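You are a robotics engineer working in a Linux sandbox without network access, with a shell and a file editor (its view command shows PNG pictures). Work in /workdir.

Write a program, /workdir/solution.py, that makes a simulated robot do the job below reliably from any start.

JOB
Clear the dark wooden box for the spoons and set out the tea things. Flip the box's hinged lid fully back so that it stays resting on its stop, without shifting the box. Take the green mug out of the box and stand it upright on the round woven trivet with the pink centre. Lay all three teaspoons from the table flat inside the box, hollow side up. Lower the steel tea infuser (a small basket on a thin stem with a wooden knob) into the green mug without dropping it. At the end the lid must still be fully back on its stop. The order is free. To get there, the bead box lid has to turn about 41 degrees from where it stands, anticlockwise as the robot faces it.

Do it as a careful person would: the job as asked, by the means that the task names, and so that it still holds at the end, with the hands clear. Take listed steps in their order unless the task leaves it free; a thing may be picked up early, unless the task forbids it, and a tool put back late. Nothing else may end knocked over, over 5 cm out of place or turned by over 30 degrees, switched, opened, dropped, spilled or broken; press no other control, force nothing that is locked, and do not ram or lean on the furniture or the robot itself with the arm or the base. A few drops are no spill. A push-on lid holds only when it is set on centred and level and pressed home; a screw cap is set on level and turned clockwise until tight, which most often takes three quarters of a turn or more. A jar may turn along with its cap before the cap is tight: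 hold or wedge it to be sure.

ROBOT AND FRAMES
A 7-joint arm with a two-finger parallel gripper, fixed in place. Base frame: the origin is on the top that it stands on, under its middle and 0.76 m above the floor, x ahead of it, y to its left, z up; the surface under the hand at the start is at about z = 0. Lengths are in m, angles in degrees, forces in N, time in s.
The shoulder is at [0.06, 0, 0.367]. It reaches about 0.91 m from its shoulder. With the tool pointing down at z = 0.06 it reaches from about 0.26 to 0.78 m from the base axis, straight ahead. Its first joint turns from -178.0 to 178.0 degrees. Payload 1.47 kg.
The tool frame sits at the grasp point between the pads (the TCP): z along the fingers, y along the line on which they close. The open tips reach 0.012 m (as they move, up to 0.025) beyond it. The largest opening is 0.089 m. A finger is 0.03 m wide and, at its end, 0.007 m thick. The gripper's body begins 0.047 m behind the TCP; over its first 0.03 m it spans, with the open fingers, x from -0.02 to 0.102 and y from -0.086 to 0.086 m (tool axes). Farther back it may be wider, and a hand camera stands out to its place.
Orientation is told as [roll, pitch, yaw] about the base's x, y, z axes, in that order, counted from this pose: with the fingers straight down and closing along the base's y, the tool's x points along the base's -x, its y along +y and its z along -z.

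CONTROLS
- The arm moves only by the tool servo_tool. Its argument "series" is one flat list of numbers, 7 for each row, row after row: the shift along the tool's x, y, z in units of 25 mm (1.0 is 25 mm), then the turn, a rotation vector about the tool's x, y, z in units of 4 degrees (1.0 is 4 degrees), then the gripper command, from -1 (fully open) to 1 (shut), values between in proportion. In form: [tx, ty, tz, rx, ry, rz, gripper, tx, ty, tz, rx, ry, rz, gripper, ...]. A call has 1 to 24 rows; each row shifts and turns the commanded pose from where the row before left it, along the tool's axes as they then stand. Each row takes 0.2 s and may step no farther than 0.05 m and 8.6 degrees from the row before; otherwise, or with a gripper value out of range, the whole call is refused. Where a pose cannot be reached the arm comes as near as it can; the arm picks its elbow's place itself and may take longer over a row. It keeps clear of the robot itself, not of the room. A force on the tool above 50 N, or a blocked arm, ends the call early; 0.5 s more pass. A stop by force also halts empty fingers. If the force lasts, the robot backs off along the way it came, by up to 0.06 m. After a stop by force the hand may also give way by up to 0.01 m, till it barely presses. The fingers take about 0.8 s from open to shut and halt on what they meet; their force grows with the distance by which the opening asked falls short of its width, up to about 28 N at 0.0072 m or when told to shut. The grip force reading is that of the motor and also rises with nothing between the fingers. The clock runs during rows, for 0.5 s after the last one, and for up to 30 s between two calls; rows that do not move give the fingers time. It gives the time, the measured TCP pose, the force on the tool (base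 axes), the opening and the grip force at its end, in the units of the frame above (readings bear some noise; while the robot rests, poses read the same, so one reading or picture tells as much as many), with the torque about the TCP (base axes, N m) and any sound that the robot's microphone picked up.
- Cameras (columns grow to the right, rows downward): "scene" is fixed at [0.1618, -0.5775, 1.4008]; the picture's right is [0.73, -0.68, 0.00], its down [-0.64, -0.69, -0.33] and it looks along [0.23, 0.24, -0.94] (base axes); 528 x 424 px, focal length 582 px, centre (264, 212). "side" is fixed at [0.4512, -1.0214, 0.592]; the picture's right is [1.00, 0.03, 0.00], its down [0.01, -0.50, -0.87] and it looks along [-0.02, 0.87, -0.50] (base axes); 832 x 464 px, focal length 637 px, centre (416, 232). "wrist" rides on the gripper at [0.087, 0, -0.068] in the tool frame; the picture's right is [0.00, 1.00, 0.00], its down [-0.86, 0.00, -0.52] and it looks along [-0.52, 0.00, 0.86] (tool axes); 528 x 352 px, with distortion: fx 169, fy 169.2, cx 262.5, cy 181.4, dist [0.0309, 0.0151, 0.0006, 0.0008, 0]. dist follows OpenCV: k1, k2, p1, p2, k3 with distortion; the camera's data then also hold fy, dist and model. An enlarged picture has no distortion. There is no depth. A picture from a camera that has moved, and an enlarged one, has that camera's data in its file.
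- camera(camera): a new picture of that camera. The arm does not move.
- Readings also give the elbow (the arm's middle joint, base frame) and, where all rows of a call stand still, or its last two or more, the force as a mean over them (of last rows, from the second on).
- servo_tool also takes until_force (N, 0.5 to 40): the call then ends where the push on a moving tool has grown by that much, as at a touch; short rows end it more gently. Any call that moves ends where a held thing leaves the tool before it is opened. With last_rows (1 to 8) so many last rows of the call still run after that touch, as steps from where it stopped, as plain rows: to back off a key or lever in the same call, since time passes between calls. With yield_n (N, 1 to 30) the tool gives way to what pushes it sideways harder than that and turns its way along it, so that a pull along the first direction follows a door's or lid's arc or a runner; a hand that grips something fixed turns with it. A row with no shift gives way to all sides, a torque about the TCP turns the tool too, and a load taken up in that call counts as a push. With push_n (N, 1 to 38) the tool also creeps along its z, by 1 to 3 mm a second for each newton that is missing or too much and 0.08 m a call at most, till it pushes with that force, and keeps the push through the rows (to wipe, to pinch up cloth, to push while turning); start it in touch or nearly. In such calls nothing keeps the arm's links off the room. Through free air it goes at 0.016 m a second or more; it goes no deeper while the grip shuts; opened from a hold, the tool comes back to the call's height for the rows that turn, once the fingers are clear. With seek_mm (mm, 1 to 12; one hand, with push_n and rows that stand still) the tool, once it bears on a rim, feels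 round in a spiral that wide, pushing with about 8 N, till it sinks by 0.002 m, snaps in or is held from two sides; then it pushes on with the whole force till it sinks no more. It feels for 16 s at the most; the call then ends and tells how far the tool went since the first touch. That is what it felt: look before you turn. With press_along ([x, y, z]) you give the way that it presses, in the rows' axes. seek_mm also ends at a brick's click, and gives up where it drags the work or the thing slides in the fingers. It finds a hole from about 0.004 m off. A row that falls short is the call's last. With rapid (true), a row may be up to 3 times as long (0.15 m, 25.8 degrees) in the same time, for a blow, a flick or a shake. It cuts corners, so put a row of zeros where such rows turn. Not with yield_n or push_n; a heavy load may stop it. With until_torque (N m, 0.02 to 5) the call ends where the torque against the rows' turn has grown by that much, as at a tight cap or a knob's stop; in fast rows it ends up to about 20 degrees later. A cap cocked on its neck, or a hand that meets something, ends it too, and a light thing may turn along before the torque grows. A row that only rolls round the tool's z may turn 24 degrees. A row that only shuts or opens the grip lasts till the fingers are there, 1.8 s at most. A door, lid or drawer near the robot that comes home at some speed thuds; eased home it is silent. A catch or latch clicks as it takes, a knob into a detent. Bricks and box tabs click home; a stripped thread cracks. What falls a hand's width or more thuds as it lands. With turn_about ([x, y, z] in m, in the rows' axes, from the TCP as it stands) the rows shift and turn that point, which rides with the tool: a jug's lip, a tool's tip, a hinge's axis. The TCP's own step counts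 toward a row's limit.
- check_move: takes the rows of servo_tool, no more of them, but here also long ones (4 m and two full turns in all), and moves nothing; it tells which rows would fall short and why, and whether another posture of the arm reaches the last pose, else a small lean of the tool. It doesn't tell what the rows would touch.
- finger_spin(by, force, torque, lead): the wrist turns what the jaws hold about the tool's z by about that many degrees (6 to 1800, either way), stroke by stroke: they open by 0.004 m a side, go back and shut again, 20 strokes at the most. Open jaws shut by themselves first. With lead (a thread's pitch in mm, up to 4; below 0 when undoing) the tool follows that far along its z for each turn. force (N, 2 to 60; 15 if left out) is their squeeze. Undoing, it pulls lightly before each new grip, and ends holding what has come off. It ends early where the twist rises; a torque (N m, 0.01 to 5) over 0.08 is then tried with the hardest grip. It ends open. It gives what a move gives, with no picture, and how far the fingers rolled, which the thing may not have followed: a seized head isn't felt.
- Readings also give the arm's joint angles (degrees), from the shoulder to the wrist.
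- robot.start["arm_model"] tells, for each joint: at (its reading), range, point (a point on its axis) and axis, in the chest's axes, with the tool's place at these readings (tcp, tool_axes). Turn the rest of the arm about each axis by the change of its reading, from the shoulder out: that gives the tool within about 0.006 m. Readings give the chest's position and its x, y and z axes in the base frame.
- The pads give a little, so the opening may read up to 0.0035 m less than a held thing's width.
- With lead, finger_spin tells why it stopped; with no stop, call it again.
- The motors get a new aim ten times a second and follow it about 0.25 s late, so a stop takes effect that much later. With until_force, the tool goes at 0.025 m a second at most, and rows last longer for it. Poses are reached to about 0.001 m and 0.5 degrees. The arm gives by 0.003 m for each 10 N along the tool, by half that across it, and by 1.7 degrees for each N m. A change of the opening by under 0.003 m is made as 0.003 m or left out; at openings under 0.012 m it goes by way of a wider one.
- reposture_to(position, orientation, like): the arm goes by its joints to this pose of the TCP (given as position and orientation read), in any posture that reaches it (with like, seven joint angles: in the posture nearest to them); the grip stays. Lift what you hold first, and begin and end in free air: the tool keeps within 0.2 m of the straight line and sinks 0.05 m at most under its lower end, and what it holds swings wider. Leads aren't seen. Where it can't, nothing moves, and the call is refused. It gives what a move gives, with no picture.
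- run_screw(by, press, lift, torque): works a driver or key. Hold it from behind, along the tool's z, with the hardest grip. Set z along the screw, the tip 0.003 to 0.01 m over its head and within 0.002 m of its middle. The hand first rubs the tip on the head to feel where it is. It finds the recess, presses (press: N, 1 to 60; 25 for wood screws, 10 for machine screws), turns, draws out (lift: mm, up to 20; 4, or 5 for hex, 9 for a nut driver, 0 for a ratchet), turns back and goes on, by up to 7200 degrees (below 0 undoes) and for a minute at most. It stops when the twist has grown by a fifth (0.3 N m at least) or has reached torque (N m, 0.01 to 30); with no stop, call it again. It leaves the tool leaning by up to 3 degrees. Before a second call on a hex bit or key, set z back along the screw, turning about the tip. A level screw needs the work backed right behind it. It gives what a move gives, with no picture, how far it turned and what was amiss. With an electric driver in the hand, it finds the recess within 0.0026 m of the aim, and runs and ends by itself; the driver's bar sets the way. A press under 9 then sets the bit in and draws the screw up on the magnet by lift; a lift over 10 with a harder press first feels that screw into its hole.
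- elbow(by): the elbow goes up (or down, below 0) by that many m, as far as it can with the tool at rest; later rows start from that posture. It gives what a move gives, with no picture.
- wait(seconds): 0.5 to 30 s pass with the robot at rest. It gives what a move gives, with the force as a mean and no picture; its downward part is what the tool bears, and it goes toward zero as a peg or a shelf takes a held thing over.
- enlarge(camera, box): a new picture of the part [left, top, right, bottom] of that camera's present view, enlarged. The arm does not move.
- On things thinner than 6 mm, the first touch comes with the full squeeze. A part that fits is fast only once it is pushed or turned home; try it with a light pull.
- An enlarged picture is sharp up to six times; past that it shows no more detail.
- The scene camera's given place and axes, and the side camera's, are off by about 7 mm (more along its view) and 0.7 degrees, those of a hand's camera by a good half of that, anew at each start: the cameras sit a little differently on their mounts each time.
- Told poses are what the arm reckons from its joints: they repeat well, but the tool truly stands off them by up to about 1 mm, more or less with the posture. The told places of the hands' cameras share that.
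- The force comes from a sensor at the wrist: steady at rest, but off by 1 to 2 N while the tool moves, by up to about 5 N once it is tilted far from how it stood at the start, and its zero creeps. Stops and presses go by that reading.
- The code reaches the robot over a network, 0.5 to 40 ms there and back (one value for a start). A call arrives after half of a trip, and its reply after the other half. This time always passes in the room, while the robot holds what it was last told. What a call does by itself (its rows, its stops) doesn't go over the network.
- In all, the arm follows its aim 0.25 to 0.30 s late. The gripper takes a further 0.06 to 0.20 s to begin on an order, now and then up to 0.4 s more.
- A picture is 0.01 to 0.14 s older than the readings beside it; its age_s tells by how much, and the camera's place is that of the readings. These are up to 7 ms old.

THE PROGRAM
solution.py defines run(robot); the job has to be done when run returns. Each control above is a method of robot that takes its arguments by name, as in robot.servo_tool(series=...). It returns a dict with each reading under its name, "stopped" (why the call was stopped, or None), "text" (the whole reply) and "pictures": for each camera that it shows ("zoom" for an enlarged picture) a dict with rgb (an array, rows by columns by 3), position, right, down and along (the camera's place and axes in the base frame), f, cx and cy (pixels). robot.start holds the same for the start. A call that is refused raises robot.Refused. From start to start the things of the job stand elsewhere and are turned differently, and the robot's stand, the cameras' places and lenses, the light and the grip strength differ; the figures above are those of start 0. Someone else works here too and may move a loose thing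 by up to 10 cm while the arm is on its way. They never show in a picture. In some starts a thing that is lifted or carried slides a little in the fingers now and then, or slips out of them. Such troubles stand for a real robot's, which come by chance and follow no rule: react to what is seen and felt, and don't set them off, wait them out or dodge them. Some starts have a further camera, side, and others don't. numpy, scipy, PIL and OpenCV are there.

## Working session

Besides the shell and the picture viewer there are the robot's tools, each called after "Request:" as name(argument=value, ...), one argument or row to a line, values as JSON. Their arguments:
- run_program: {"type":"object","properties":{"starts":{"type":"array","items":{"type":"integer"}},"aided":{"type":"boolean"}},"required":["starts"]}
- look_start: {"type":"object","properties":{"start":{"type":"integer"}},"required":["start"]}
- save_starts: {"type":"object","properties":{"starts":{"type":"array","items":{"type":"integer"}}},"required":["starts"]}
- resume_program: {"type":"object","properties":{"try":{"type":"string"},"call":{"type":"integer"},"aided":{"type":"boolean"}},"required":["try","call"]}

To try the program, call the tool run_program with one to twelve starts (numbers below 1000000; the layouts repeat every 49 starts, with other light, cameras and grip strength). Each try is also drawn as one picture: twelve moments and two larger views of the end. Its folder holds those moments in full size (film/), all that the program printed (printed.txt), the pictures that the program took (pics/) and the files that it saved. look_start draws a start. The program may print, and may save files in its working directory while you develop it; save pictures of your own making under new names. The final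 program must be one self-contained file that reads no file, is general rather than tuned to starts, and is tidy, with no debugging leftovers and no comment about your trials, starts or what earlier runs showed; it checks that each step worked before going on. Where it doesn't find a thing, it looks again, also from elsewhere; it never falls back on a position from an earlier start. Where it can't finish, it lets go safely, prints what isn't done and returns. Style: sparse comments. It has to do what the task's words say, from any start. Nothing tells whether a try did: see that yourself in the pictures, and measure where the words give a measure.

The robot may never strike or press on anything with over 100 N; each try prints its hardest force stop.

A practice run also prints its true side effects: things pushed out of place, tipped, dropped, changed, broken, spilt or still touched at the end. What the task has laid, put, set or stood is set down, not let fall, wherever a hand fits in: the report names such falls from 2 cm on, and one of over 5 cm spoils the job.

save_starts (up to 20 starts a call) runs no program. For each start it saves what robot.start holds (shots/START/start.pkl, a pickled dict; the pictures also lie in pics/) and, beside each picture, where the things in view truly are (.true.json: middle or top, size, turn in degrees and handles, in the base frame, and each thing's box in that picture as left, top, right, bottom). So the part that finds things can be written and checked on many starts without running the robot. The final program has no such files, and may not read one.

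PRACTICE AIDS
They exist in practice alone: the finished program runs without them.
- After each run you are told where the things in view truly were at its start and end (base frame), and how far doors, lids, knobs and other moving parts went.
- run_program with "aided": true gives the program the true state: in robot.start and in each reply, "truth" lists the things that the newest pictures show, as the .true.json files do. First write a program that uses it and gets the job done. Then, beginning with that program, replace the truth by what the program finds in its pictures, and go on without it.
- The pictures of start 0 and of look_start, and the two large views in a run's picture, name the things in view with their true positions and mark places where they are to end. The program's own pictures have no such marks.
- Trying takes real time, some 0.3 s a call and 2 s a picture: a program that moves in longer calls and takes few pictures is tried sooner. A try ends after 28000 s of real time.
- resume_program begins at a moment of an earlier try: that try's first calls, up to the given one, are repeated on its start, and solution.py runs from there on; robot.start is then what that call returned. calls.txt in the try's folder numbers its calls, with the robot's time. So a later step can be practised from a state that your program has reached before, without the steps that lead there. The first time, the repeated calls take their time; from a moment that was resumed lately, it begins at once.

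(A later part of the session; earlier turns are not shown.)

```bash
cd /workdir && cat runs/040_start405/calls.txt | cut -c1-150
```

```text
1 3.5 s reposture_to
2 4.2 s servo_tool
3 4.2 s enlarge
4 5.6 s reposture_to
5 6.3 s servo_tool
6 6.3 s enlarge
7 7.8 s reposture_to
8 8.5 s servo_tool
9 8.6 s enlarge
10 10.6 s reposture_to
11 11.4 s servo_tool
12 11.4 s enlarge
13 12.7 s reposture_to
14 14.2 s servo_tool
15 14.2 s enlarge
16 15.7 s reposture_to
17 16.5 s servo_tool
18 16.5 s enlarge
19 18.5 s reposture_to
20 20.0 s servo_tool
21 20.1 s enlarge
22 21.4 s reposture_to
23 22.2 s servo_tool
24 22.2 s enlarge
25 23.5 s reposture_to
26 24.2 s servo_tool
27 24.2 s enlarge
28 26.2 s reposture_to
29 27.7 s servo_tool
30 27.8 s enlarge
31 33.5 s reposture_to
32 34.3 s servo_tool
33 34.4 s enlarge
34 39.0 s reposture_to
35 39.8 s servo_tool
36 39.8 s enlarge
37 53.6 s reposture_to
38 54.4 s servo_tool
39 54.4 s enlarge
40 56.8 s servo_tool
41 58.8 s servo_tool
42 58.8 s enlarge
43 61.9 s servo_tool
44 67.2 s servo_tool
45 69.0 s servo_tool
46 69.0 s check_move
47 70.1 s servo_tool
48 71.7 s servo_tool
49 73.5 s reposture_to
50 75.0 s servo_tool
51 75.0 s enlarge
52 77.3 s reposture_to
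53 78.1 s servo_tool
54 78.1 s enlarge
55 80.3 s reposture_to
56 81.8 s servo_tool
57 81.8 s enlarge
58 85.6 s servo_tool
59 85.7 s enlarge
60 89.2 s servo_tool
61 90.4 s servo_tool
62 92.2 s servo_tool
63 93.8 s servo_tool
64 99.5 s servo_tool
65 102.0 s servo_tool
66 102.0 s enlarge
67 104.2 s servo_tool
68 106.6 s servo_tool
69 107.7 s servo_tool
70 109.7 s servo_tool
71 109.7 s check_move
72 111.3 s servo_tool
73 113.7 s reposture_to
74 114.4 s servo_tool
75 114.4 s enlarge
76 116.9 s reposture_to
77 118.4 s servo_tool
78 118.4 s enlarge
79 118.9 s check_move
80 120.5 s servo_tool
81 122.7 s servo_tool
82 122.7 s enlarge
83 126.2 s servo_tool
84 127.6 s servo_tool
85 127.6 s enlarge
86 129.0 s servo_tool
87 130.3 s servo_tool
88 131.4 s servo_tool
89 133.3 s servo_tool
90 133.9 s check_move
91 137.3 s servo_tool
92 137.3 s enlarge
93 138.2 s servo_tool
94 141.5 s servo_tool
95 144.4 s servo_tool
96 145.6 s servo_tool
97 148.3 s servo_tool
98 148.3 s check_move
99 150.5 s servo_tool
100 152.3 s servo_tool
101 153.2 s reposture_to
102 153.9 s servo_tool
103 153.9 s enlarge
104 156.8 s reposture_to
105 157.5 s servo_tool
106 157.5 s enlarge
107 158.0 s check_move
108 159.6 s servo_tool
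109 163.2 s servo_tool
110 163.2 s enlarge
111 166.8 s servo_tool
112 168.2 s servo_tool
113 168.2 s enlarge
114 169.6 s servo_tool
115 170.9 s servo_tool
116 172.2 s servo_tool
117 174.2 s servo_tool
118 174.8 s check_move
119 180.9 s servo_tool
120 181.6 s servo_tool
121 181.7 s enlarge
122 182.5 s servo_tool
123 185.8 s servo_tool
124 188.7 s servo_tool
125 189.8 s servo_tool
126 192.6 s servo_tool
127 192.6 s check_move
128 194.9 s servo_tool
129 196.7 s servo_tool
130 197.8 s reposture_to
131 198.5 s servo_tool
132 198.5 s enlarge
133 201.2 s reposture_to
134 201.9 s servo_tool
135 201.9 s enlarge
136 202.4 s check_move
137 203.9 s servo_tool
138 206.1 s servo_tool
139 206.2 s enlarge
140 209.7 s servo_tool
141 211.1 s servo_tool
142 211.1 s enlarge
143 212.4 s servo_tool
144 213.8 s servo_tool
145 215.1 s servo_tool
146 217.1 s servo_tool
147 217.8 s check_move
148 223.9 s servo_tool
149 224.7 s servo_tool
150 224.7 s enlarge
151 225.6 s servo_tool
152 228.9 s servo_tool
153 231.8 s servo_tool
154 233.0 s servo_tool
155 235.7 s servo_tool
156 235.7 s check_move
157 237.9 s servo_tool
158 239.7 s servo_tool
159 240.9 s reposture_to
160 241.7 s servo_tool
161 241.7 s enlarge
162 244.1 s reposture_to
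163 244.9 s servo_tool
164 244.9 s enlarge
165 246.9 s reposture_to
166 247.8 s servo_tool
167 247.8 s enlarge
168 247.9 s check_move
169 250.3 s servo_tool
170 252.3 s servo_tool
171 252.3 s enlarge
172 255.5 s servo_tool
173 256.8 s servo_tool
174 258.4 s servo_tool
175 259.3 s servo_tool
176 264.7 s servo_tool
177 266.4 s servo_tool
178 266.5 s enlarge
179 268.2 s servo_tool
180 272.8 s servo_tool
181 275.3 s servo_tool
182 276.6 s servo_tool
183 278.4 s servo_tool
184 278.4 s check_move
185 279.6 s servo_tool
186 280.9 s servo_tool
187 283.3 s reposture_to
188 284.0 s servo_tool
189 284.0 s enlarge
190 286.3 s reposture_to
191 287.8 s servo_tool
192 287.8 s enlarge
```

View /workdir/runs/040_start405/film.png

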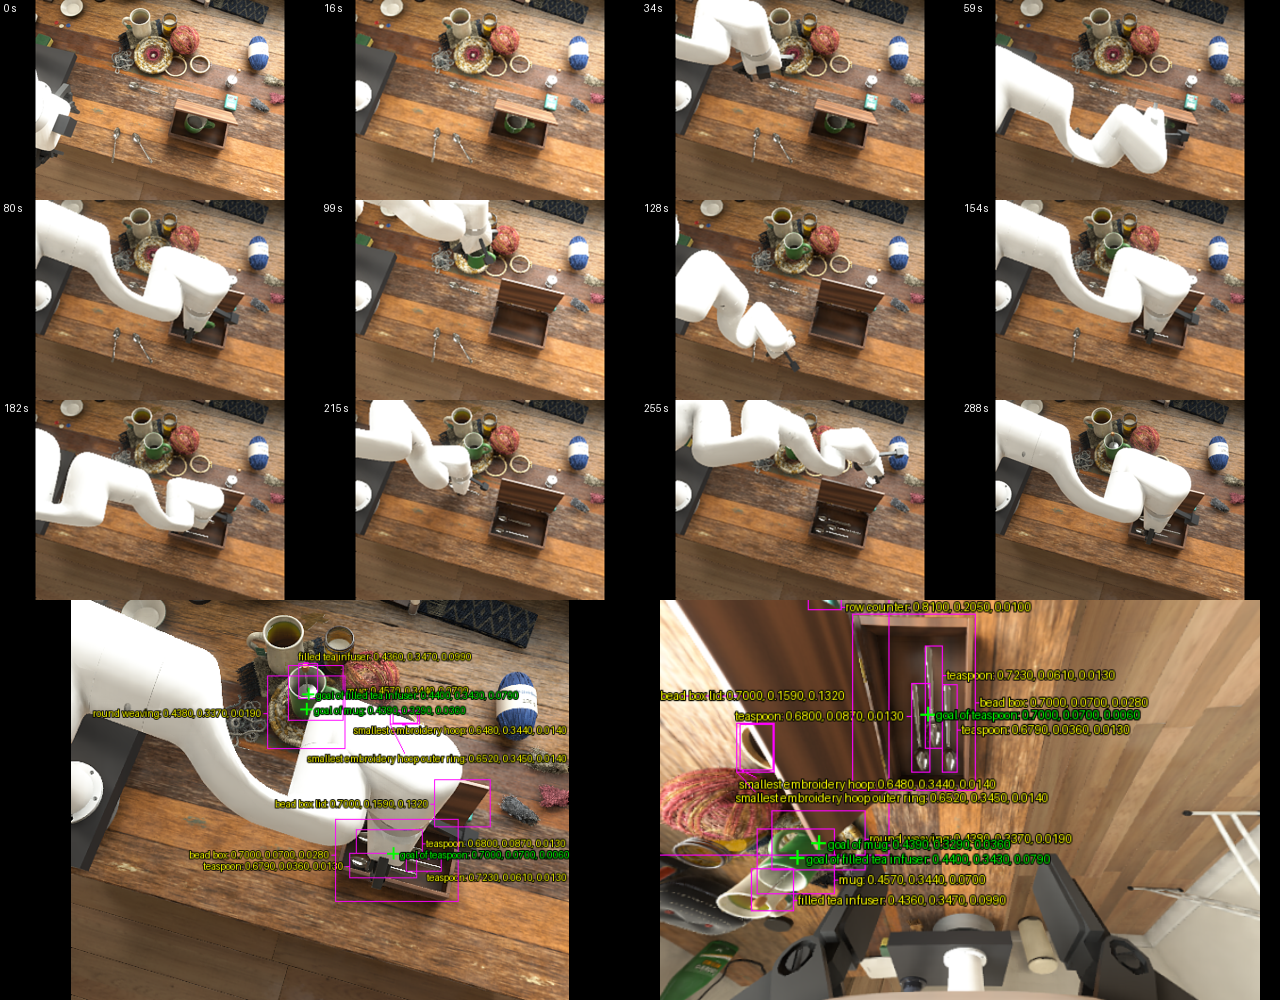

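View /workdir/v/m.png

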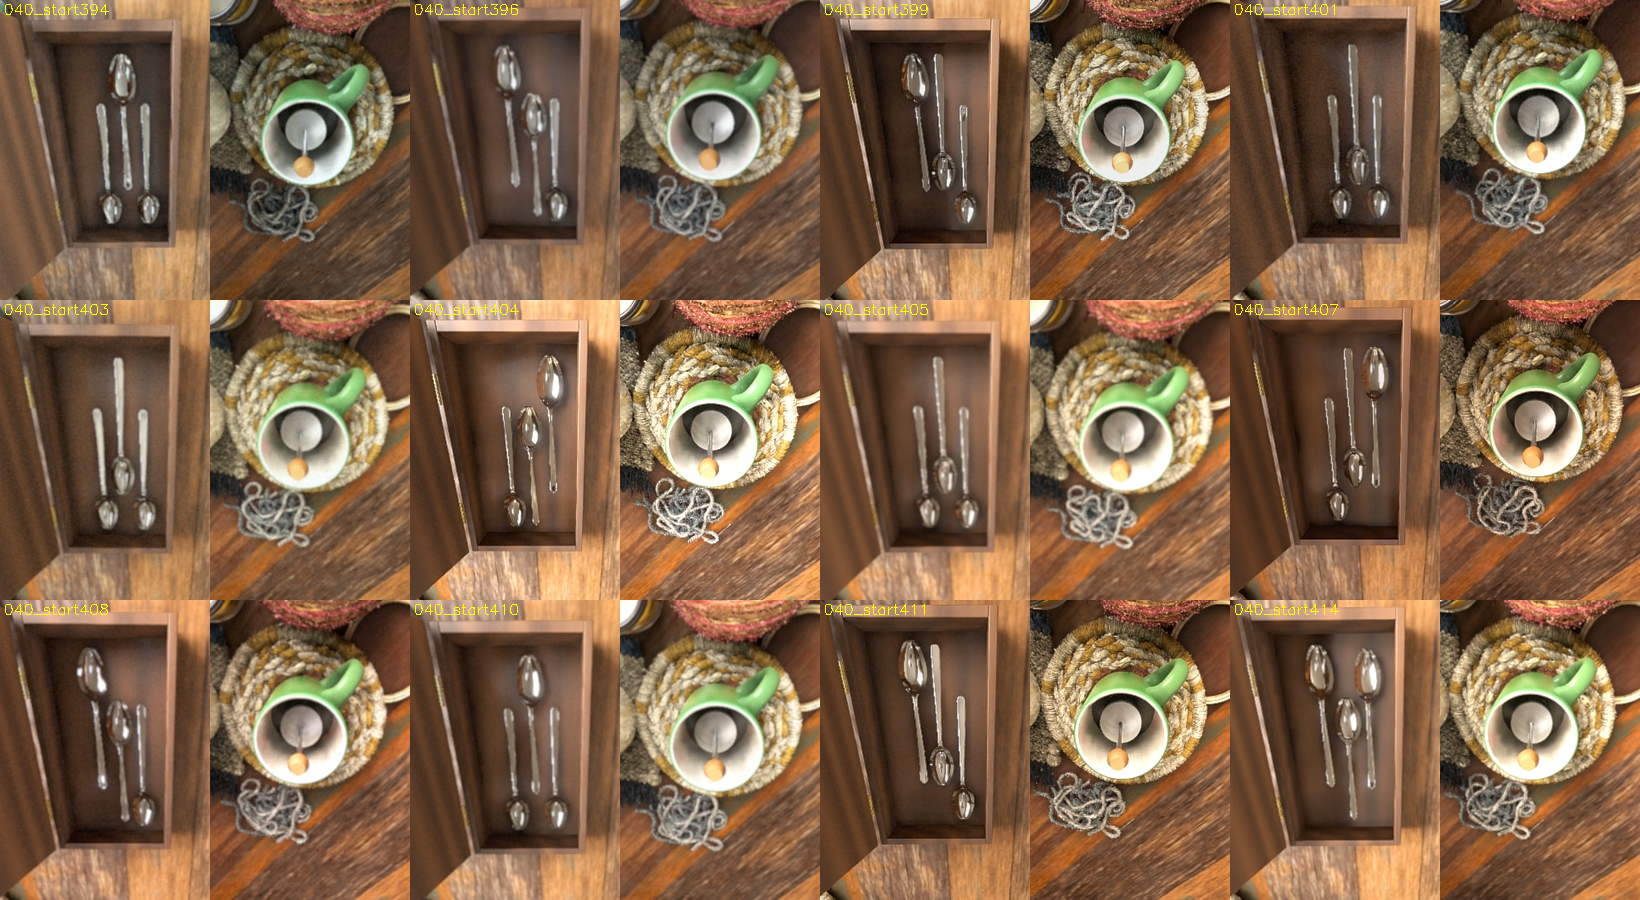

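```bash
cd /workdir && cat src/d_job.py
```

```text
# ---------------------------------------------------------------- the job

TABLE = (0.4, -0.1), 0.65
BASE = [cylinder((0, 0), 0.1, 0, 0.3), block([-0.14, -0.14, 0.07], [0.14, 0.2, 0.1])]
SURVEY = [np.array([0.36, b, LOOK_HEIGHT, 0, 0, 0]) for b in (50, 22, -6, -34, -62)] + \
         [np.array([0.58, b, 0.36, 0, 20, 0]) for b in (-55, -30, -5, 20, 45)]
TRAVEL_HEIGHTS = (0.08, 0.135, 0.225, 0.28)
SPOON_HOVER, KNOB_HOVER, MUG_HOVER = 0.08, 0.07, 0.08
SPOON_GAP, KNOB_GAP = 0.013, 0.045
# Places for the spoons across the box: y, and the hand's lean away from the wall.
SPOON_SLOTS = [(-0.033, -3), (0.017, 4), (-0.008, 0)]
Grasp = namedtuple('Grasp', 'pose gap')


def skin(solids):
    return np.concatenate([s.skin() for s in solids])


def handle_grasp(spoon, z, along, heading, tilt, roll, gap):
    """The tool pose with the spoon's handle between the pads and the fingertips just above z."""
    R = aim(heading, tilt, roll)
    handle = placed(spoon, [[along, 0, z + 0.011]])[0, 0]
    lowest = (hand_points(gap) @ R[2]).min()
    return handle + R[:, 2] * (z + 0.002 - lowest - handle[2]) / R[2, 2], R


class Job:
    def __init__(self, robot):
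        self.arm = Arm(robot)
        self.box, self.lid = None, LID_AJAR
        self.mug, self.mug_foot = None, BOX_FLOOR
        self.infuser, self.infuser_foot = None, 0.0
        self.trivet = self.trivet_view = self.room = None
        self.loose, self.undisturbed, self.reached_for, self.laid = [], [], [], []
        self.spoon_bar = 0.64
        self.held = None

    # ---- what stands where

    def solids(self, without=(), lid=None):
        groups = {'base': BASE, 'laid': [s for spoon in self.laid for s in spoon_solids(spoon, BOX_FLOOR)],
                  'loose': [s for spoon in self.loose for s in spoon_solids(spoon)]}
        if self.box is not None:
            groups['walls'] = [s.moved(self.box) for s in wall_solids()]
            groups['lid'] = [lid_solid(self.lid if lid is None else lid).moved(self.box)]
        if self.mug is not None:
            groups['mug'] = mug_solids(self.mug, self.mug_foot)
        if self.infuser is not None:
            groups['infuser'] = infuser_solids(self.infuser, self.infuser_foot)
        return [s for name, group in groups.items() if name not in (*without, self.held) for s in group]

    def tall(self, *without):
        return self.solids(('base', 'laid', 'loose') + without)

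    def in_box(self, place):
        return bool(np.all(np.abs(local(self.box, at(place, 0))[:2]) < BOX_HALF))

    def ground(self, place):
        if self.in_box(place):
            return BOX_FLOOR
        return TRIVET_TOP if self.trivet is not None and apart(place, self.trivet) < 0.08 else 0.0

    def along_box(self):
        """The heading along the box that points away from the robot."""
        return min((self.box[2], self.box[2] + 180), key=lambda h: abs(wrap(h - bearing(self.box))))

    def room_at(self, points):
        """How far points are from anything but bare table."""
        return sample(self.room, (points[..., :2] - TABLE[0] + TABLE[1]) / 0.002)

    def lid_is_open(self):
        return self.lid > LID_STOP - 3

    def mug_is_set(self):
        return self.mug_foot == TRIVET_TOP and apart(self.mug, self.trivet) < 0.03

    def infuser_is_in(self):
        return self.infuser_foot > 0

    # ---- getting about

    def route(self, pose, points, heights=TRAVEL_HEIGHTS):
        """The stations of the lowest short way to the pose that keeps these points on the tool clear, or None."""
        arm = self.arm
        a, b = station(arm.pose), station(pose)
        hang = -min((points @ R[2]).min() for R in (arm.R, pose[1]))
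        ways = [[]]
        if self.box is not None:
            for x in (-0.21, 0.21):
                beside = placed(self.box, [[x, y, 0] for y in (-0.16, -0.01, 0.2)])[0]
                front, side, back = (station((p, pose[1]))[:2] for p in beside)
                ways += [[front], [side], [back], [side, back], [back, side]]
        routes = []
        for height, way, part in itertools.product(heights, ways, (0.5, 0, 1)):
            z = max(hang + height, min(a[2], b[2]))
            between = [np.r_[w, z, a[3:] + part * (b - a)[3:]] for w in way]
            stops = np.array([a, raised(a, z), *between, raised(b, z), b])
            track = np.array([polar(*s[:3]) for u, v in zip(stops[1:-2], stops[2:-1]) for s in np.linspace(u, v, 8)])
            cost = np.linalg.norm(np.diff(track, axis=0), axis=1).sum() + 4 * z + 0.05 * len(way)
            if stops[:, 0].max() <= max(a[0], b[0], 0.7) and (way or part == 0.5):
                routes.append((cost + (z < hang + 0.13 and self.crosses_clutter(track)), stops))
        solids = self.solids()
        ends = clearance([arm.pose, pose], points, solids)
        best, best_stops = -0.004, None
        for _, stops in sorted(routes, key=lambda r: r[0]):
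            poses = sweep(stops, 0.03) or [pose]
            gone = np.array([[np.linalg.norm(p - end) for end in (arm.p, pose[0])] for p, _ in poses])
            need = np.minimum((np.minimum(ends, 0.008) + 0.1 * np.maximum(gone - 0.04, 0)).min(1), 0.016) - 0.002
            margin = (clearance(poses, points, solids) - need).min()
            if margin > best:
                best, best_stops = margin, stops
            if margin > 0:
                break
        return best_stops

    def travel(self, pose, heights=TRAVEL_HEIGHTS):
        stops = self.route(pose, self.arm.points(), heights)
        if stops is None:
            raise Setback('there is no clear way')
        self.arm.follow(sweep(stops, 0.04 if self.arm.load is None else 0.03))

    def gets_to(self, pose, hover, points):
        """Whether the arm reaches the pose, and has a clear way to hover above it."""
        above = backed(pose, hover)
        return self.arm.reaches([above, pose]) and self.route(above, points) is not None

    def crosses_clutter(self, track):
        if self.room is None:
            return True
        known = [(track[0], 0.08), (track[-1], 0.14), (self.box, 0.17)] + [(spoon, 0.1) for spoon in self.loose]
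        return any(all(apart(p, c) > r for c, r in known) for p in track[self.room_at(track) < 0.03])

    def rise(self):
        reach, angle, _, off, tilt, _ = station(self.arm.pose)
        as_it_is, ahead = (pose_at([np.clip(reach, 0.27, 0.66), angle, LOOK_HEIGHT, heading, np.clip(tilt, 0, 20), 0])
                           for heading in (off, 0))
        self.travel(as_it_is if self.arm.reaches([as_it_is]) else ahead)

    def fly(self, pose):
        """Move the empty hand to a high pose."""
        arm = self.arm
        if arm.p[2] < LOOK_HEIGHT - 0.01:
            self.rise()
        arm.opening = FULL_GAP
        if arm.gap < FULL_GAP - 0.003:
            arm.grip(FULL_GAP)
        try:
            arm.jump(pose)
        except arm.robot.Refused:
            self.travel(pose)
        arm.line(pose)

    # ---- looking

    def survey(self, shift=0):
        views = []
        for s in SURVEY:
            self.fly(pose_at(s + [0, shift, 0, 0, 0, 0]))
            views.append(self.arm.look())
        return views

    def views_of(self, point, radius, without=()):
        """Pictures of a place from one viewpoint after another, and then of the whole table."""
        ring, options = point + arc(radius / 3, radius / 3, 0), []
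        for k, shift in enumerate([(0, 0), (0, 0.1), (0, -0.1), (-0.13, 0), (0, 0.18), (0, -0.18)]):
            spot = point + turn('z', bearing(point)) @ [*shift, 0]
            reach = apart(spot, SHOULDER)
            pose = pose_at([np.clip(reach, 0.27, 0.62), bearing(spot), LOOK_HEIGHT, 0, 20 * (reach > 0.66), 0])
            eye = pose[0] + pose[1] @ self.arm.eye
            hidden = np.any([s.hides(ring, eye) for s in self.tall(*without)] + [np.zeros(len(ring))], 0).mean()
            options.append((hidden + 0.03 * k, pose))
        for _, pose in sorted(options, key=lambda o: o[0])[:4]:
            self.fly(pose)
            yield self.arm.look(point, radius), point, radius - 0.04
        for view in self.survey(10):
            yield view, view.on_plane(np.array([0.5, 0.42]) * view.rgb.shape[1::-1], 0), 0.38

    def take_stock(self):
        views = []
        for shift in (0, 14, -14):
            views += self.survey(shift)
            seeds = green_spots(views, plane(*TABLE, 0.004, 0.06))
            box, score = max((find_box(views, seed, LID_AJAR) for seed in seeds), key=lambda f: f[1], default=(None, 0))
            if score > 0.27:
                break
        else:
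            raise Setback('the box was not found')
        self.box = box
        middle = station((at(box, 0), aim(0)))
        for side in (100, -100):
            self.fly(pose_at([0.38, middle[1] + side / 10, LOOK_HEIGHT, side, 0, 0]))
            views.append(self.arm.look())
        self.arm.mount = calibrate(views, plane(*TABLE, 0.0015, 0))
        self.box, _ = fit_box(views, box, LID_AJAR)
        self.room = cv2.distanceTransform(bare_table(views, plane(*TABLE, 0.002, 0)), cv2.DIST_L2, 5) * 0.002
        self.mug, _ = find_mug(views, self.box, 0.06, BOX_FLOOR, self.tall()) or (self.box, False)
        middles = [(v, v.on_plane(np.array([0.5, 0.42]) * v.rgb.shape[1::-1], 0), 0.38) for v in views]
        spoons = separate(sum((find_spoons(*m, 0.0, self.tall()) for m in middles), []))
        self.loose = self.undisturbed = [p for p, score in spoons[:3] if score > self.spoon_bar]
        infusers = distinct(sum((find_infusers(*m) for m in middles), []), 0.03)
        trivets = find_trivet(views, plane(*TABLE, 0.004, TRIVET_TOP))
        self.infuser = infusers[0][0] if infusers and infusers[0][1] > 0.7 else None
        self.trivet = trivets[0][0] if trivets and trivets[0][1] > 0.3 else None

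    def locate_box(self, view, lid):
        close = fit_box([view], self.box, lid, self.tall('walls', 'lid'))
        span, swing = (0.035, 8) if close[1] > 0.36 else (0.11, 40)
        wide = find_box([view], self.box, lid, (span, span), self.box[2] + np.arange(-swing, swing + 1, 4))
        return max(close, wide, key=lambda f: f[1])

    def see_box(self, view):
        """Whether the box shows in this picture; its place is brought up to date if it has moved."""
        in_place = box_score([view], self.box, self.lid, self.tall('walls', 'lid'))
        _, unmoved = polish(in_place, self.box, (0.002, 0.002, 0.7))
        pose, score = self.locate_box(view, self.lid)
        if score > max(0.27, 1.1 * unmoved):
            self.box = pose
        return score > 0.27

    def look_in_box(self):
        for x, y, off in ((-0.05, -0.05, 0), (0, -0.04, -90), (-0.1, -0.1, 30), (0, -0.12, 0)):
            ahead = np.cos(np.radians(self.along_box() - self.box[2]))
            p = placed(self.box, [[x * ahead, y, LOOK_HEIGHT]])[0, 0]
            self.fly((p, aim(self.along_box() + off * ahead)))
            view = self.arm.look(at(self.box, 0.08), 0.18)
            lids = fit_lid([view], self.box, np.arange(0, 105, 1.0)), self.lid
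            self.lid = max(lids, key=lambda lid: self.locate_box(view, lid)[1])
            if self.see_box(view):
                self.lid = fit_lid([view], self.box, np.arange(0, 105, 0.5))
                return view
        raise Setback('the box was not seen')

    def see_mug(self, view, near, span):
        for foot in sorted((BOX_FLOOR, TRIVET_TOP, 0.0), key=lambda f: f != self.mug_foot):
            found = find_mug([view], near, span, foot, self.tall('mug', 'infuser'))
            if found and foot == self.ground(found[0]):
                pose, handle_seen = found
                self.mug, self.mug_foot = pose if handle_seen else at(pose, self.mug[2]), foot
                return True
        return False

    def find_mug(self):
        if self.in_box(self.mug):
            view = self.look_in_box()
            if self.see_mug(view, self.box, 0.07):
                return view
        for view, near, span in self.views_of(at(self.mug, 0.1), 0.16, ('mug', 'infuser')):
            spots = [near] + green_spots([view], plane(near, span + 0.04, 0.004, 0.07))
            if any(self.see_mug(view, spot, 0.06) for spot in spots):
                return view
        raise Setback('the mug was not found standing')

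    def see_trivet(self, view, near, span):
        found = find_trivet([view], plane(near, span, 0.003, TRIVET_TOP))
        if found and found[0][1] > 0.3:
            self.trivet, self.trivet_view = trivet_middle(view, found[0][0]), view
            return True
        return False

    def find_trivet(self):
        near = self.box if self.trivet is None else self.trivet
        if not any(self.see_trivet(*shown) for shown in self.views_of(at(near, TRIVET_TOP), 0.18)):
            raise Setback('the trivet was not found')

    def find_infuser(self):
        near = self.box if self.infuser is None else self.infuser
        for shown in self.views_of(at(near, 0.06), 0.16, ('infuser',)):
            found = find_infusers(*shown)
            if found and found[0][1] > 0.7:
                self.infuser, self.infuser_foot = found[0][0], 0.0
                return
        raise Setback('the infuser was not found standing')

    def find_spoon(self, near):
        """Look for the loose spoon nearest to near."""
        self.loose = sorted(self.loose, key=lambda s: apart(s, near) < 0.02)
        for view, middle, span in self.views_of(at(near, 0.008), 0.18):
            found = [p for p, score in find_spoons(view, middle, span, 0.0, self.tall())
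                     if score > (0.52 if apart(p, near) < 0.015 else self.spoon_bar) and not self.in_box(p)]
            unseen = [s for s in self.loose if all(apart(s, p) > 0.03 for p in found)]
            self.loose = (sorted(found, key=lambda p: apart(p, near)) + unseen)[:max(3 - len(self.laid), 1)]
            if found:
                return self.loose[0]
        self.spoon_bar = max(self.spoon_bar - 0.05, 0.52)
        raise Setback('no loose spoon was found')

    def count_spoons(self):
        view = self.look_in_box()
        score = spoon_score(view, BOX_FLOOR)
        found = find_spoons(view, self.box, 0.06, BOX_FLOOR)
        for spoon in self.laid:
            _, fit = polish(score, search(score, spoon, (0.006, 0.006, 4), (7, 7, 5))[0], (0.002, 0.002, 2))
            found.append((spoon, fit + 0.15))
        self.laid = [p for p, fit in separate(found) if fit > 0.58 and self.in_box(p)][:3]

    # ---- taking and setting down

    def pick(self, name, grasp, hover, still_there, widths, solids):
        """Come above the grasp, make sure of the thing, close on it and lift it."""
        arm = self.arm
        if abs(arm.gap - grasp.gap) > 0.003:
            arm.grip(grasp.gap)
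        self.travel(backed(grasp.pose, hover))
        if not still_there():
            raise Setback('the thing is no longer where it was')
        touched = arm.line(backed(grasp.pose, 0.006), 0.005, touch=4) or arm.line(grasp.pose, 0.002, touch=4)
< truncated lines 308-434 >
...at(mug, foot + 0.08), 0.09), mug, 0.02) and apart(self.mug, mug) < 0.004
        self.pick('mug', Grasp(pose, FULL_GAP), MUG_HOVER, still_there, (0.07, 0.083), mug_solids(mug, foot))
        arm.line((pose[0] + (0.07 - foot) * UP, pose[1]))

        def over_trivet(height):
            return at(self.steady_spot(), pose[0][2] - foot + height), pose[1]
        self.travel(over_trivet(0.07))
        top = at(self.trivet, TRIVET_TOP)
        if likeness(self.trivet_view, arm.look(top, 0.15), top, 0.085) < 0.58:
            arm.line(over_trivet(0.15))
            arm.line((arm.p - 0.06 * arm.R[:, 0], arm.R))
            if not self.see_trivet(arm.look(top, 0.2), top, 0.15):
                raise Setback('the trivet is no longer where it was')
            self.travel(over_trivet(0.07))
        rest = over_trivet(TRIVET_TOP)
        self.set_down(rest, FULL_GAP, 2.5, 0.03)
        self.mug, self.mug_foot = at(rest[0], mug[2]), TRIVET_TOP
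        arm.line(backed(arm.pose, MUG_HOVER))
        self.find_mug()

    # ---- the spoons

    def solids_about(self, spoon):
        return self.solids(('loose',)) + [s for other in self.loose if other is not spoon for s in spoon_solids(other)]

    def spoon_grasps(self, spoon, solids):
        """Ways to take the spoon that keep the hand clear, the plainest first."""
        options = itertools.product((0, 180), (0, -10, 10, -20, 20), (0, 8, -8, 15, -15, 20, -20, 25, -25, 30, -30),
                                    (0, 0.005, -0.01, -0.024), (0.03, 0.018))

        def cost(flip, tilt, roll, along, gap):
            off = abs(wrap(spoon[2] + flip - bearing(spoon)))
            return off / 15 + 999 * (off > 160) + abs(tilt) + 1.5 * abs(roll) + 400 * abs(along) + 5 * (gap < 0.03)
        for flip, tilt, roll, along, gap in sorted((o for o in options if cost(*o) < 70), key=lambda o: cost(*o)):
            pose = handle_grasp(spoon, 0, along, spoon[2] + flip, tilt, roll, gap)
            wrist_is_free = apart(backed(pose, 0.25)[0], SHOULDER) > 0.195
            if wrist_is_free and approach_clearance(pose, SPOON_HOVER, hand_points(gap), solids) > 0.005:
                yield Grasp(pose, gap), (flip, tilt, roll, along)

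    def spoon_slot(self, flip, tilt, along):
        """Where in the box the next spoon goes, and the tool's pose there."""
        heading = self.along_box()
        ahead = np.cos(np.radians(heading - self.box[2]))
        bowl_way = np.cos(np.radians(heading + flip - self.box[2]))
        box, hand, options = self.solids(('laid', 'loose')), hand_points(SPOON_GAP), []
        for rank, (y, roll) in enumerate(SPOON_SLOTS):
            for x, dy in itertools.product(np.linspace(-0.022, 0.022, 7), (0, 0.003, -0.003, 0.007, -0.007)):
                spoon = at(placed(self.box, [[x * bowl_way, y + dy, 0]])[0, 0], heading + flip)
                pose = handle_grasp(spoon, BOX_FLOOR, along, heading, tilt, roll * ahead, SPOON_GAP)
                body = skin(spoon_solids(spoon, BOX_FLOOR))
                spares = (hand, 0.003), ((body - pose[0]) @ pose[1], 0.006)
                if all(approach_clearance(pose, SPOON_HOVER, part, box) > spare for part, spare in spares):
                    fingers = pose[0] + hand @ pose[1].T
                    points = np.concatenate([body, fingers[fingers[:, 2] < BOX_FLOOR + 0.018]])
                    crowding = sum(np.sum(np.maximum(1 - s.distance(points * [1, 1, 0] + 0.005 * UP) / 0.009, 0) ** 2)
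                                   for other in self.laid for s in spoon_solids(other))
                    options.append((rank - 40 * x + 700 * abs(dy) + crowding, spoon, pose))
        return min(options, key=lambda o: o[0])[1:] if options else None

    def move_spoon(self, near, to_box=True):
        """Take a spoon to the box, or to open table if the hold does not suit the box."""
        arm = self.arm
        spoon = self.find_spoon(near)
        if all(apart(spoon, s) > 0.01 for s in self.undisturbed) and self.level_spoon(spoon):
            spoon = self.find_spoon(spoon)
        self.undisturbed = [s for s in self.undisturbed if apart(spoon, s) > 0.01]
        options = itertools.islice(self.spoon_grasps(spoon, self.solids_about(spoon)), 60)
        option = next((o for o in options if self.gets_to(o[0].pose, SPOON_HOVER, hand_points(o[0].gap))), None)
        if option is None:
            self.loose = sorted(self.loose, key=lambda s: s is spoon)
            raise Setback('there is no way to take the spoon')
        grasp, (flip, tilt, roll, along) = option
        # The fingers may hide part of a spoon, so less is asked of one that is found in the same place again.
        bar = 0.4 - 0.1 * sum(apart(spoon, s) < 0.004 for s in self.reached_for)
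        self.reached_for.append(spoon)

        def still_there():
            score = spoon_score(arm.look(at(spoon, 0.008), 0.1), 0.0)
            now, fit = polish(score, spoon, (0.005, 0.005, 4))
            return fit > bar and abs(local(spoon, at(now, 0))[1]) < 0.005
        # A hand that leans sideways may turn the handle on edge; it falls back when laid aside at that lean.
        self.pick('spoon', grasp, SPOON_HOVER, still_there, (EMPTY_GAP if roll else 0.0045, 0.012), spoon_solids(spoon))
        self.loose = [s for s in self.loose if s is not spoon]
        hold = local(spoon, arm.p), turn('z', -spoon[2]) @ arm.R
        arm.line(backed(grasp.pose, SPOON_HOVER))
        slot = to_box and roll == 0 and self.spoon_slot(flip, tilt, along)
        if slot and self.gets_to(slot[1], SPOON_HOVER, arm.points()):
            self.lay_in_box(flip, tilt, along)
        else:
            self.park_spoon(spoon, hold)

    def lay_in_box(self, flip, tilt, along):
        arm = self.arm
        for _ in range(3):
            before, slot = self.box, self.spoon_slot(flip, tilt, along)
            if slot is None:
                raise Setback('there is no room for the spoon in the box')
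            spoon, pose = slot
            self.travel(backed(pose, SPOON_HOVER))
            if not self.see_box(arm.look(at(self.box, 0.04), 0.2)):
                raise Setback('the box was not seen')
            if self.box is before:
                break
        else:
            raise Setback('the box does not stay in its place')
        arm.line(backed(pose, SPOON_HOVER - 0.005))
        self.set_down(pose, SPOON_GAP, 2.5)
        arm.line(backed(pose, SPOON_HOVER), 0.012)
        self.laid.append(spoon)
        self.count_spoons()

    def park_spoon(self, spoon, hold):
        arm = self.arm
        yaws = wrap(spoon[2] - bearing(spoon)) + np.array([0, 30, -30, 60, -60, 90, -90])
        for spot in self.free_spots(np.concatenate(spoon_outline(0, 0))[::3], yaws, spoon, ()):
            pose = placed(spot, [hold[0]])[0, 0], turn('z', spot[2]) @ hold[1]
            room = approach_clearance(pose, SPOON_HOVER, hand_points(0.018), self.solids())
            if abs(station(pose)[3]) < 120 and room > 0.012 and self.gets_to(pose, SPOON_HOVER, arm.points()):
                self.travel(backed(pose, SPOON_HOVER))
                self.set_down(pose, SPOON_GAP, 2.5, 0.016)
                arm.line(backed(pose, SPOON_HOVER))
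                self.loose = [spot] + self.loose
                return self.find_spoon(spot)
        raise Setback('there is no room to lay the spoon aside')

    def level_spoon(self, spoon):
        """A spoon that was moved may lie rolled, so touch both sides of its bowl's rim, if there is room."""
        arm = self.arm
        bowl = placed(spoon, [[0.047, 0, 0.005 + tip_length(0.021)]])[0, 0]
        for off in sorted(wrap(spoon[2] + np.array([0, 180]) - bearing(bowl)), key=abs):
            pose, hand = (bowl, aim(bearing(bowl) + off)), hand_points(0.021)
            room = approach_clearance(pose, 0.03, hand, self.solids_about(spoon))
            if abs(off) < 160 and room > 0.005 and apart(bowl, SHOULDER) > 0.2 and self.gets_to(pose, 0.03, hand):
                arm.grip(0.021)
                self.travel(backed(pose, 0.03))
                arm.line(backed(pose, 0.014))
                arm.line(pose, 0.001, touch=1.5)
                arm.line(backed(pose, 0.03), 0.01)
                return True
        return False

    def lay_spoon(self):
        self.move_spoon(self.loose[0] if self.loose else self.box)

    def spoon_behind_lid(self):
        """A spoon for which the hand would have to lean farther once the lid is back."""
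        def lean(spoon, lid):
            grasps = self.spoon_grasps(spoon, self.solids(('loose', 'base'), lid))
            return next((abs(tilt) / 2 + abs(roll) for _, (_, tilt, roll, _) in grasps), np.inf)
        return next((spoon for spoon in self.loose if lean(spoon, LID_STOP) > lean(spoon, self.lid)), None)

    # ---- the infuser

    def knob_grasps(self, solids, spare):
        knob, reach = at(self.infuser, KNOB_HEIGHT), apart(self.infuser, SHOULDER)
        least = np.clip((reach - 0.67) * 260, 0, 45)
        options = itertools.product((0, 20, -20, 40, -40, 65, -65, 90, -90), (least, least + 8, least + 20))
        for off, tilt in sorted(options, key=lambda o: abs(o[0]) / 5 + o[1]):
            R = aim(bearing(knob) + off, tilt)
            pose = knob - R[:, 2] * 0.01, R
            room = approach_clearance(pose, KNOB_HOVER, hand_points(KNOB_GAP), solids)
            if (least == 0 or abs(off) <= 40) and room > spare:
                yield Grasp(pose, KNOB_GAP)

    def infuser_behind_lid(self):
        return self.infuser is not None and not any(self.knob_grasps(self.solids(('infuser',), LID_STOP), 0.015))

    def take_infuser(self):
        """Lift the infuser by its knob; gives the hold as the tool's pose over the basket's foot."""
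        arm = self.arm
        self.find_infuser()
        place = self.infuser
        grasp = next((g for g in self.knob_grasps(self.solids(('infuser',)), 0.008)
                      if self.gets_to(g.pose, KNOB_HOVER, hand_points(g.gap))), None)
        if grasp is None:
            raise Setback('there is no way to take the infuser')

        def still_there():
            now, fit = polish(infuser_score(arm.look(at(place, 0.07), 0.08), place), place, (0.005, 0.005, 0))
            return fit > 0.4 and apart(now, place) < 0.006
        self.pick('infuser', grasp, KNOB_HOVER, still_there, (0.01, 0.021), infuser_solids(place))
        hold = arm.p - at(place, 0), arm.R
        arm.line((arm.p + 0.02 * UP, arm.R))
        return hold

    def over(self, place, foot, hold, spin):
        return at(place, foot) + turn('z', spin) @ hold[0], turn('z', spin) @ hold[1]

    def park_infuser(self):
        arm = self.arm
        hold = self.take_infuser()
        solids = self.solids(('infuser',))
        for spot in self.free_spots(arc(0.02, 0.02, 0.01, count=9), [0], self.infuser, ('infuser',)):
            pose = self.over(spot, 0, hold, bearing(spot) - bearing(self.infuser))
            if approach_clearance(pose, KNOB_HOVER, hand_points(KNOB_GAP), solids) > 0.02:
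                self.travel((pose[0] + 0.03 * UP, pose[1]))
                self.infuser = spot
                self.set_down(pose, KNOB_GAP, 2)
                arm.line(backed(arm.pose, KNOB_HOVER))
                return self.find_infuser()
        raise Setback('there is no room to set the infuser aside')

    def lower_infuser(self):
        arm = self.arm
        self.find_mug()
        if not self.mug_is_set():
            raise Setback('the mug is off the trivet')
        hold = self.take_infuser()
        # A leaning hand comes in sideways, since straight ahead its wrist would pass through full stretch.
        _, _, _, off, tilt, _ = station(arm.pose)
        spin = bearing(self.mug) - bearing(self.infuser) + (np.copysign(60, off - 1) - off) * (tilt > 10)
        above = self.mug_foot + MUG_HEIGHT + 0.025
        for _ in range(3):
            before = self.mug
            p, R = self.over(before, above + 0.0004 * tilt, hold, spin)
            self.travel((p - 0.002 * tilt * R[:, 0] * [1, 1, 0], R))
            if not self.see_mug(arm.look(at(before, above - 0.03), 0.16), before, 0.11):
                raise Setback('the mug was not seen')
            if apart(before, self.mug) < 0.01:
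                break
        arm.line(self.over(self.mug, above - 0.005, hold, spin))
        self.set_down(self.over(self.mug, self.mug_foot + 0.006, hold, spin), KNOB_GAP, 2, 0.03)
        self.infuser, self.infuser_foot = self.mug, self.mug_foot + 0.006
        arm.line(backed(arm.pose, KNOB_HOVER))
        self.check_mug()

    def check_mug(self):
        if not knob_in_mug(self.find_mug(), self.mug, self.mug_foot) and self.infuser_is_in():
            self.infuser_foot = 0.0
            raise Setback('the infuser does not show in the mug')

    # ---- the whole

    def steps(self):
        """What is left to do and can be done now, in order."""
        if not self.lid_is_open():
            if self.infuser_behind_lid():
                yield 'set the infuser clear of the lid', self.park_infuser
            spoon = self.spoon_behind_lid()
            if spoon is not None:
                yield 'lay a spoon clear of the lid', lambda: self.move_spoon(spoon, to_box=False)
            yield 'open the lid', self.open_lid
            return
        if not self.mug_is_set():
            yield 'stand the mug on the trivet', self.move_mug
        if len(self.laid) < 3 and not self.in_box(self.mug):
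            yield f'lay spoon {len(self.laid) + 1} in the box', self.lay_spoon
        if self.mug_is_set() and not self.infuser_is_in():
            yield 'lower the infuser into the mug', self.lower_infuser

    def not_done(self):
        goals = {'the lid is not on its stop': self.lid_is_open(), 'the mug is not on the trivet': self.mug_is_set(),
                 f'only {len(self.laid)} spoons are in the box': len(self.laid) == 3,
                 'the infuser is not in the mug': self.infuser_is_in()}
        return [text for text, done in goals.items() if not done]

    def attempt(self, name, step):
        try:
            step()
        except (Setback, self.arm.robot.Refused) as trouble:
            print(f'{name}: {trouble}')
            self.recover()

    def work(self):
        self.take_stock()
        if self.infuser is None:
            self.attempt('look for the infuser', self.find_infuser)
        tries, checked = Counter(), False
        while True:
            name, step = next(((n, s) for n, s in self.steps() if tries[n] < 5), (None, None))
            if step is None and checked:
                return
            checked = step is None
            if checked:
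                name, step = 'look into the box', self.count_spoons
            tries[name] += 1
            self.attempt(name, step)


def run(robot):
    job = Job(robot)
    job.attempt('the job', job.work)
    if job.arm.p[2] < LOOK_HEIGHT - 0.01:
        job.attempt('clear the hand', job.rise)
    print('Not done: ' + '; '.join(job.not_done()) if job.not_done() else 'All done.')
```

```bash
cd /workdir && ls runs/040_start405/film; ls runs/040_start405/pics | grep png | tr '\n' ' '; sed -n 305,440p src/d_job.py
```

```text
00_0s.png
01_16s.png
02_34s.png
03_59s.png
04_80s.png
05_99s.png
06_128s.png
07_154s.png
08_182s.png
09_215s.png
10_255s.png
11_288s.png
000_scene.png 000_side.png 000_wrist.png 003_zoom.png 007_zoom.png 010_zoom.png 014_zoom.png 017_zoom.png 021_zoom.png 024_zoom.png 028_zoom.png 031_zoom.png 035_zoom.png 039_zoom.png 043_zoom.png 047_zoom.png 051_zoom.png 062_zoom.png 065_zoom.png 069_zoom.png 072_zoom.png 081_zoom.png 092_zoom.png 095_zoom.png 100_zoom.png 104_zoom.png 112_zoom.png 125_zoom.png 128_zoom.png 133_zoom.png 136_zoom.png 146_zoom.png 158_zoom.png 161_zoom.png 166_zoom.png 169_zoom.png 178_zoom.png 191_zoom.png 194_zoom.png 197_zoom.png 201_zoom.png 209_zoom.png 221_zoom.png 225_zoom.png         if not still_there():
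            raise Setback('the thing is no longer where it was')
        touched = arm.line(backed(grasp.pose, 0.006), 0.005, touch=4) or arm.line(grasp.pose, 0.002, touch=4)
        if touched and np.linalg.norm(arm.p - grasp.pose[0]) > 0.004:
            raise Setback('the hand met something on its way down')
        if name == 'spoon':
            if not still_there():
                raise Setback('the spoon does not lie between the fingers')
            # The handle lies low, so narrow the fingers round it and bring their tips down to the table.
            arm.grip(SPOON_GAP)
            arm.line(backed(grasp.pose, -0.008), 0.001, touch=2)
        arm.grip(0.0)
        if not widths[0] < arm.gap < widths[1]:
            arm.grip(grasp.gap)
            raise Setback('the grip missed')
        self.held, arm.load = name, (skin(solids) - arm.p) @ arm.R

    def set_down(self, pose, gap, force, early=0.012):
        """Lower the load until it bears, then open to gap."""
        arm = self.arm
        down = (pose[0] - arm.p) / np.linalg.norm(pose[0] - arm.p)
        touched = arm.line((pose[0] - down * 0.01, pose[1]), 0.005, force) or \
            arm.line((pose[0] + down * 0.008, pose[1]), 0.0012, force)
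        if not touched or arm.p[2] - pose[0][2] > early:
            raise Setback('the load did not come to rest where it should')
        self.held = arm.load = None
        arm.grip(gap)

    def free_spots(self, model, yaws, near, without):
        """Poses on bare table for a thing with these points, the roomiest first."""
        spots = [polar(r, b, 0)[:2] for r in np.arange(0.34, 0.6, 0.02) for b in np.arange(-75, 60, 3)]
        poses = np.array([[*spot, bearing(spot) + yaw] for spot in spots for yaw in yaws])
        points = placed(poses, model)
        room = self.room_at(points).min(1)
        poses, points, room = poses[room > 0.012], points[room > 0.012], room[room > 0.012]
        column = placed(poses, [[0, 0, z] for z in (0.08, 0.14, 0.2)])
        away, overhead = (np.min([s.distance(p).min(1) for s in self.solids(without, LID_STOP)], 0)
                          for p in (points, column))
        worth = np.minimum(room, 0.04) + np.minimum(away, 0.11) + 2 * np.minimum(overhead, 0.1) \
            - 0.04 * np.linalg.norm(poses[:, :2] - near[:2], axis=1)
        return [poses[k] for k in np.argsort(-worth)[:60] if away[k] > 0.02 and not self.in_box(poses[k])]

    def put_aside(self):
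        arm = self.arm
        arm.line((arm.p + 0.03 * UP, arm.R))
        cloud = arm.load @ arm.R.T
        for spot in self.free_spots(cloud[::7] * [1, 1, 0], [-bearing(arm.p)], arm.p, ()):
            pose = at(spot, -cloud[:, 2].min()), turn('z', spot[2]) @ arm.R
            if abs(station(pose)[3]) < 160 and approach_clearance(pose, 0.07, arm.points(), self.solids()) > 0.01:
                # A load that has met something may hang lower than it did, so it goes the higher way.
                self.travel((pose[0] + 0.06 * UP, pose[1]), TRAVEL_HEIGHTS[1:])
                return self.set_down(pose, min(arm.gap + 0.02, FULL_GAP), 3, 0.04)
        raise Setback('there is no room to set the load down')

    def put_down_here(self):
        arm = self.arm
        lowest = (arm.p + arm.load @ arm.R.T)[:, 2].min()
        arm.line((arm.p - (lowest + 0.01) * UP, arm.R), 0.003, touch=2.5)

    def recover(self):
        """After a setback, set down whatever is held, note where it is and draw the hand back."""
        arm, held = self.arm, self.held
        for way in (self.put_aside, self.put_down_here):
            if arm.load is not None:
                with suppress(Setback, arm.robot.Refused):
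                    way()
        self.held = arm.load = None
        if arm.opening == 0:
            arm.grip(min(arm.gap + 0.014, FULL_GAP))
        if held == 'mug':
            self.mug, self.mug_foot = at(arm.p, self.mug[2]), 0.0
        elif held == 'infuser':
            self.infuser = at(arm.p, 0)
        elif held == 'spoon':
            self.loose = [at(arm.p, station(arm.pose)[3] + bearing(arm.p))] + self.loose
        if arm.p[2] < 0.22:
            with suppress(Setback):
                arm.line(backed(arm.pose, 0.06))

    # ---- the lid

    def open_lid(self):
        arm = self.arm
        self.look_in_box()
        heading = self.along_box()
        ahead = np.cos(np.radians(heading - self.box[2]))

        def astride(angle, radius):
            point = HINGE + lid_axes(angle) @ [-0.05 * ahead, -radius, LID_THICK / 2]
            return placed(self.box, [point])[0, 0], aim(heading, 0, (90 - angle) * ahead)
        arm.grip(0.026)
        self.travel(astride(self.lid, LID_LENGTH + 0.06))
        before = self.box
        if not self.see_box(arm.look(at(self.box, 0.07), 0.2)) or self.box is not before:
            raise Setback('the box is no longer where it was')
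        if arm.line(astride(self.lid, LID_LENGTH + 0.002), 0.005, touch=3):
            raise Setback('the hand met the lid')
        swing = LID_STOP - self.lid
        angles = self.lid + swing * eased(np.radians(swing) * LID_LENGTH, swing, 0.007)
        arm.follow([astride(angle, LID_LENGTH + 0.002) for angle in angles])
        self.lid = LID_STOP
        arm.line(astride(LID_STOP, LID_LENGTH + 0.08))
        self.look_in_box()
        if not self.lid_is_open():
            raise Setback('the lid did not stay back')

    # ---- the mug

    def steady_spot(self):
        """Near the trivet's middle, a little toward the things that its edge lies on."""
        ways = arc(1, 1, 0, count=61)[:-1]
        bare = self.room_at(np.array([self.trivet + r * ways for r in np.linspace(0.11, 0.19, 5)])) > 0
        propped = -bare.mean(0) @ ways / len(ways)
        return self.trivet + 0.011 * propped / max(np.linalg.norm(propped), 0.08)

    def move_mug(self):
        arm = self.arm
        if self.trivet_view is None or apart(self.mug, self.trivet) > 0.08:
            self.find_trivet()
        self.find_mug()
        mug, foot = self.mug, self.mug_foot
        solids = self.solids(('mug',)) + mug_solids(mug, foot)[1:]
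        poses = [(at(mug, foot + 0.076), aim(bearing(mug) + off)) for off in range(-120, 121, 5)]
        pose = max(poses, key=lambda g: min(approach_clearance(g, MUG_HOVER, hand_points(FULL_GAP), solids), 0.015)
                   - 2e-5 * abs(station(g)[3]))
        if approach_clearance(pose, MUG_HOVER, hand_points(FULL_GAP), solids) < 0.002:
            raise Setback('there is no room to take the mug')

        def still_there():
            return self.see_mug(arm.look(at(mug, foot + 0.08), 0.09), mug, 0.02) and apart(self.mug, mug) < 0.004
        self.pick('mug', Grasp(pose, FULL_GAP), MUG_HOVER, still_there, (0.07, 0.083), mug_solids(mug, foot))
        arm.line((pose[0] + (0.07 - foot) * UP, pose[1]))

        def over_trivet(height):
            return at(self.steady_spot(), pose[0][2] - foot + height), pose[1]
        self.travel(over_trivet(0.07))
```

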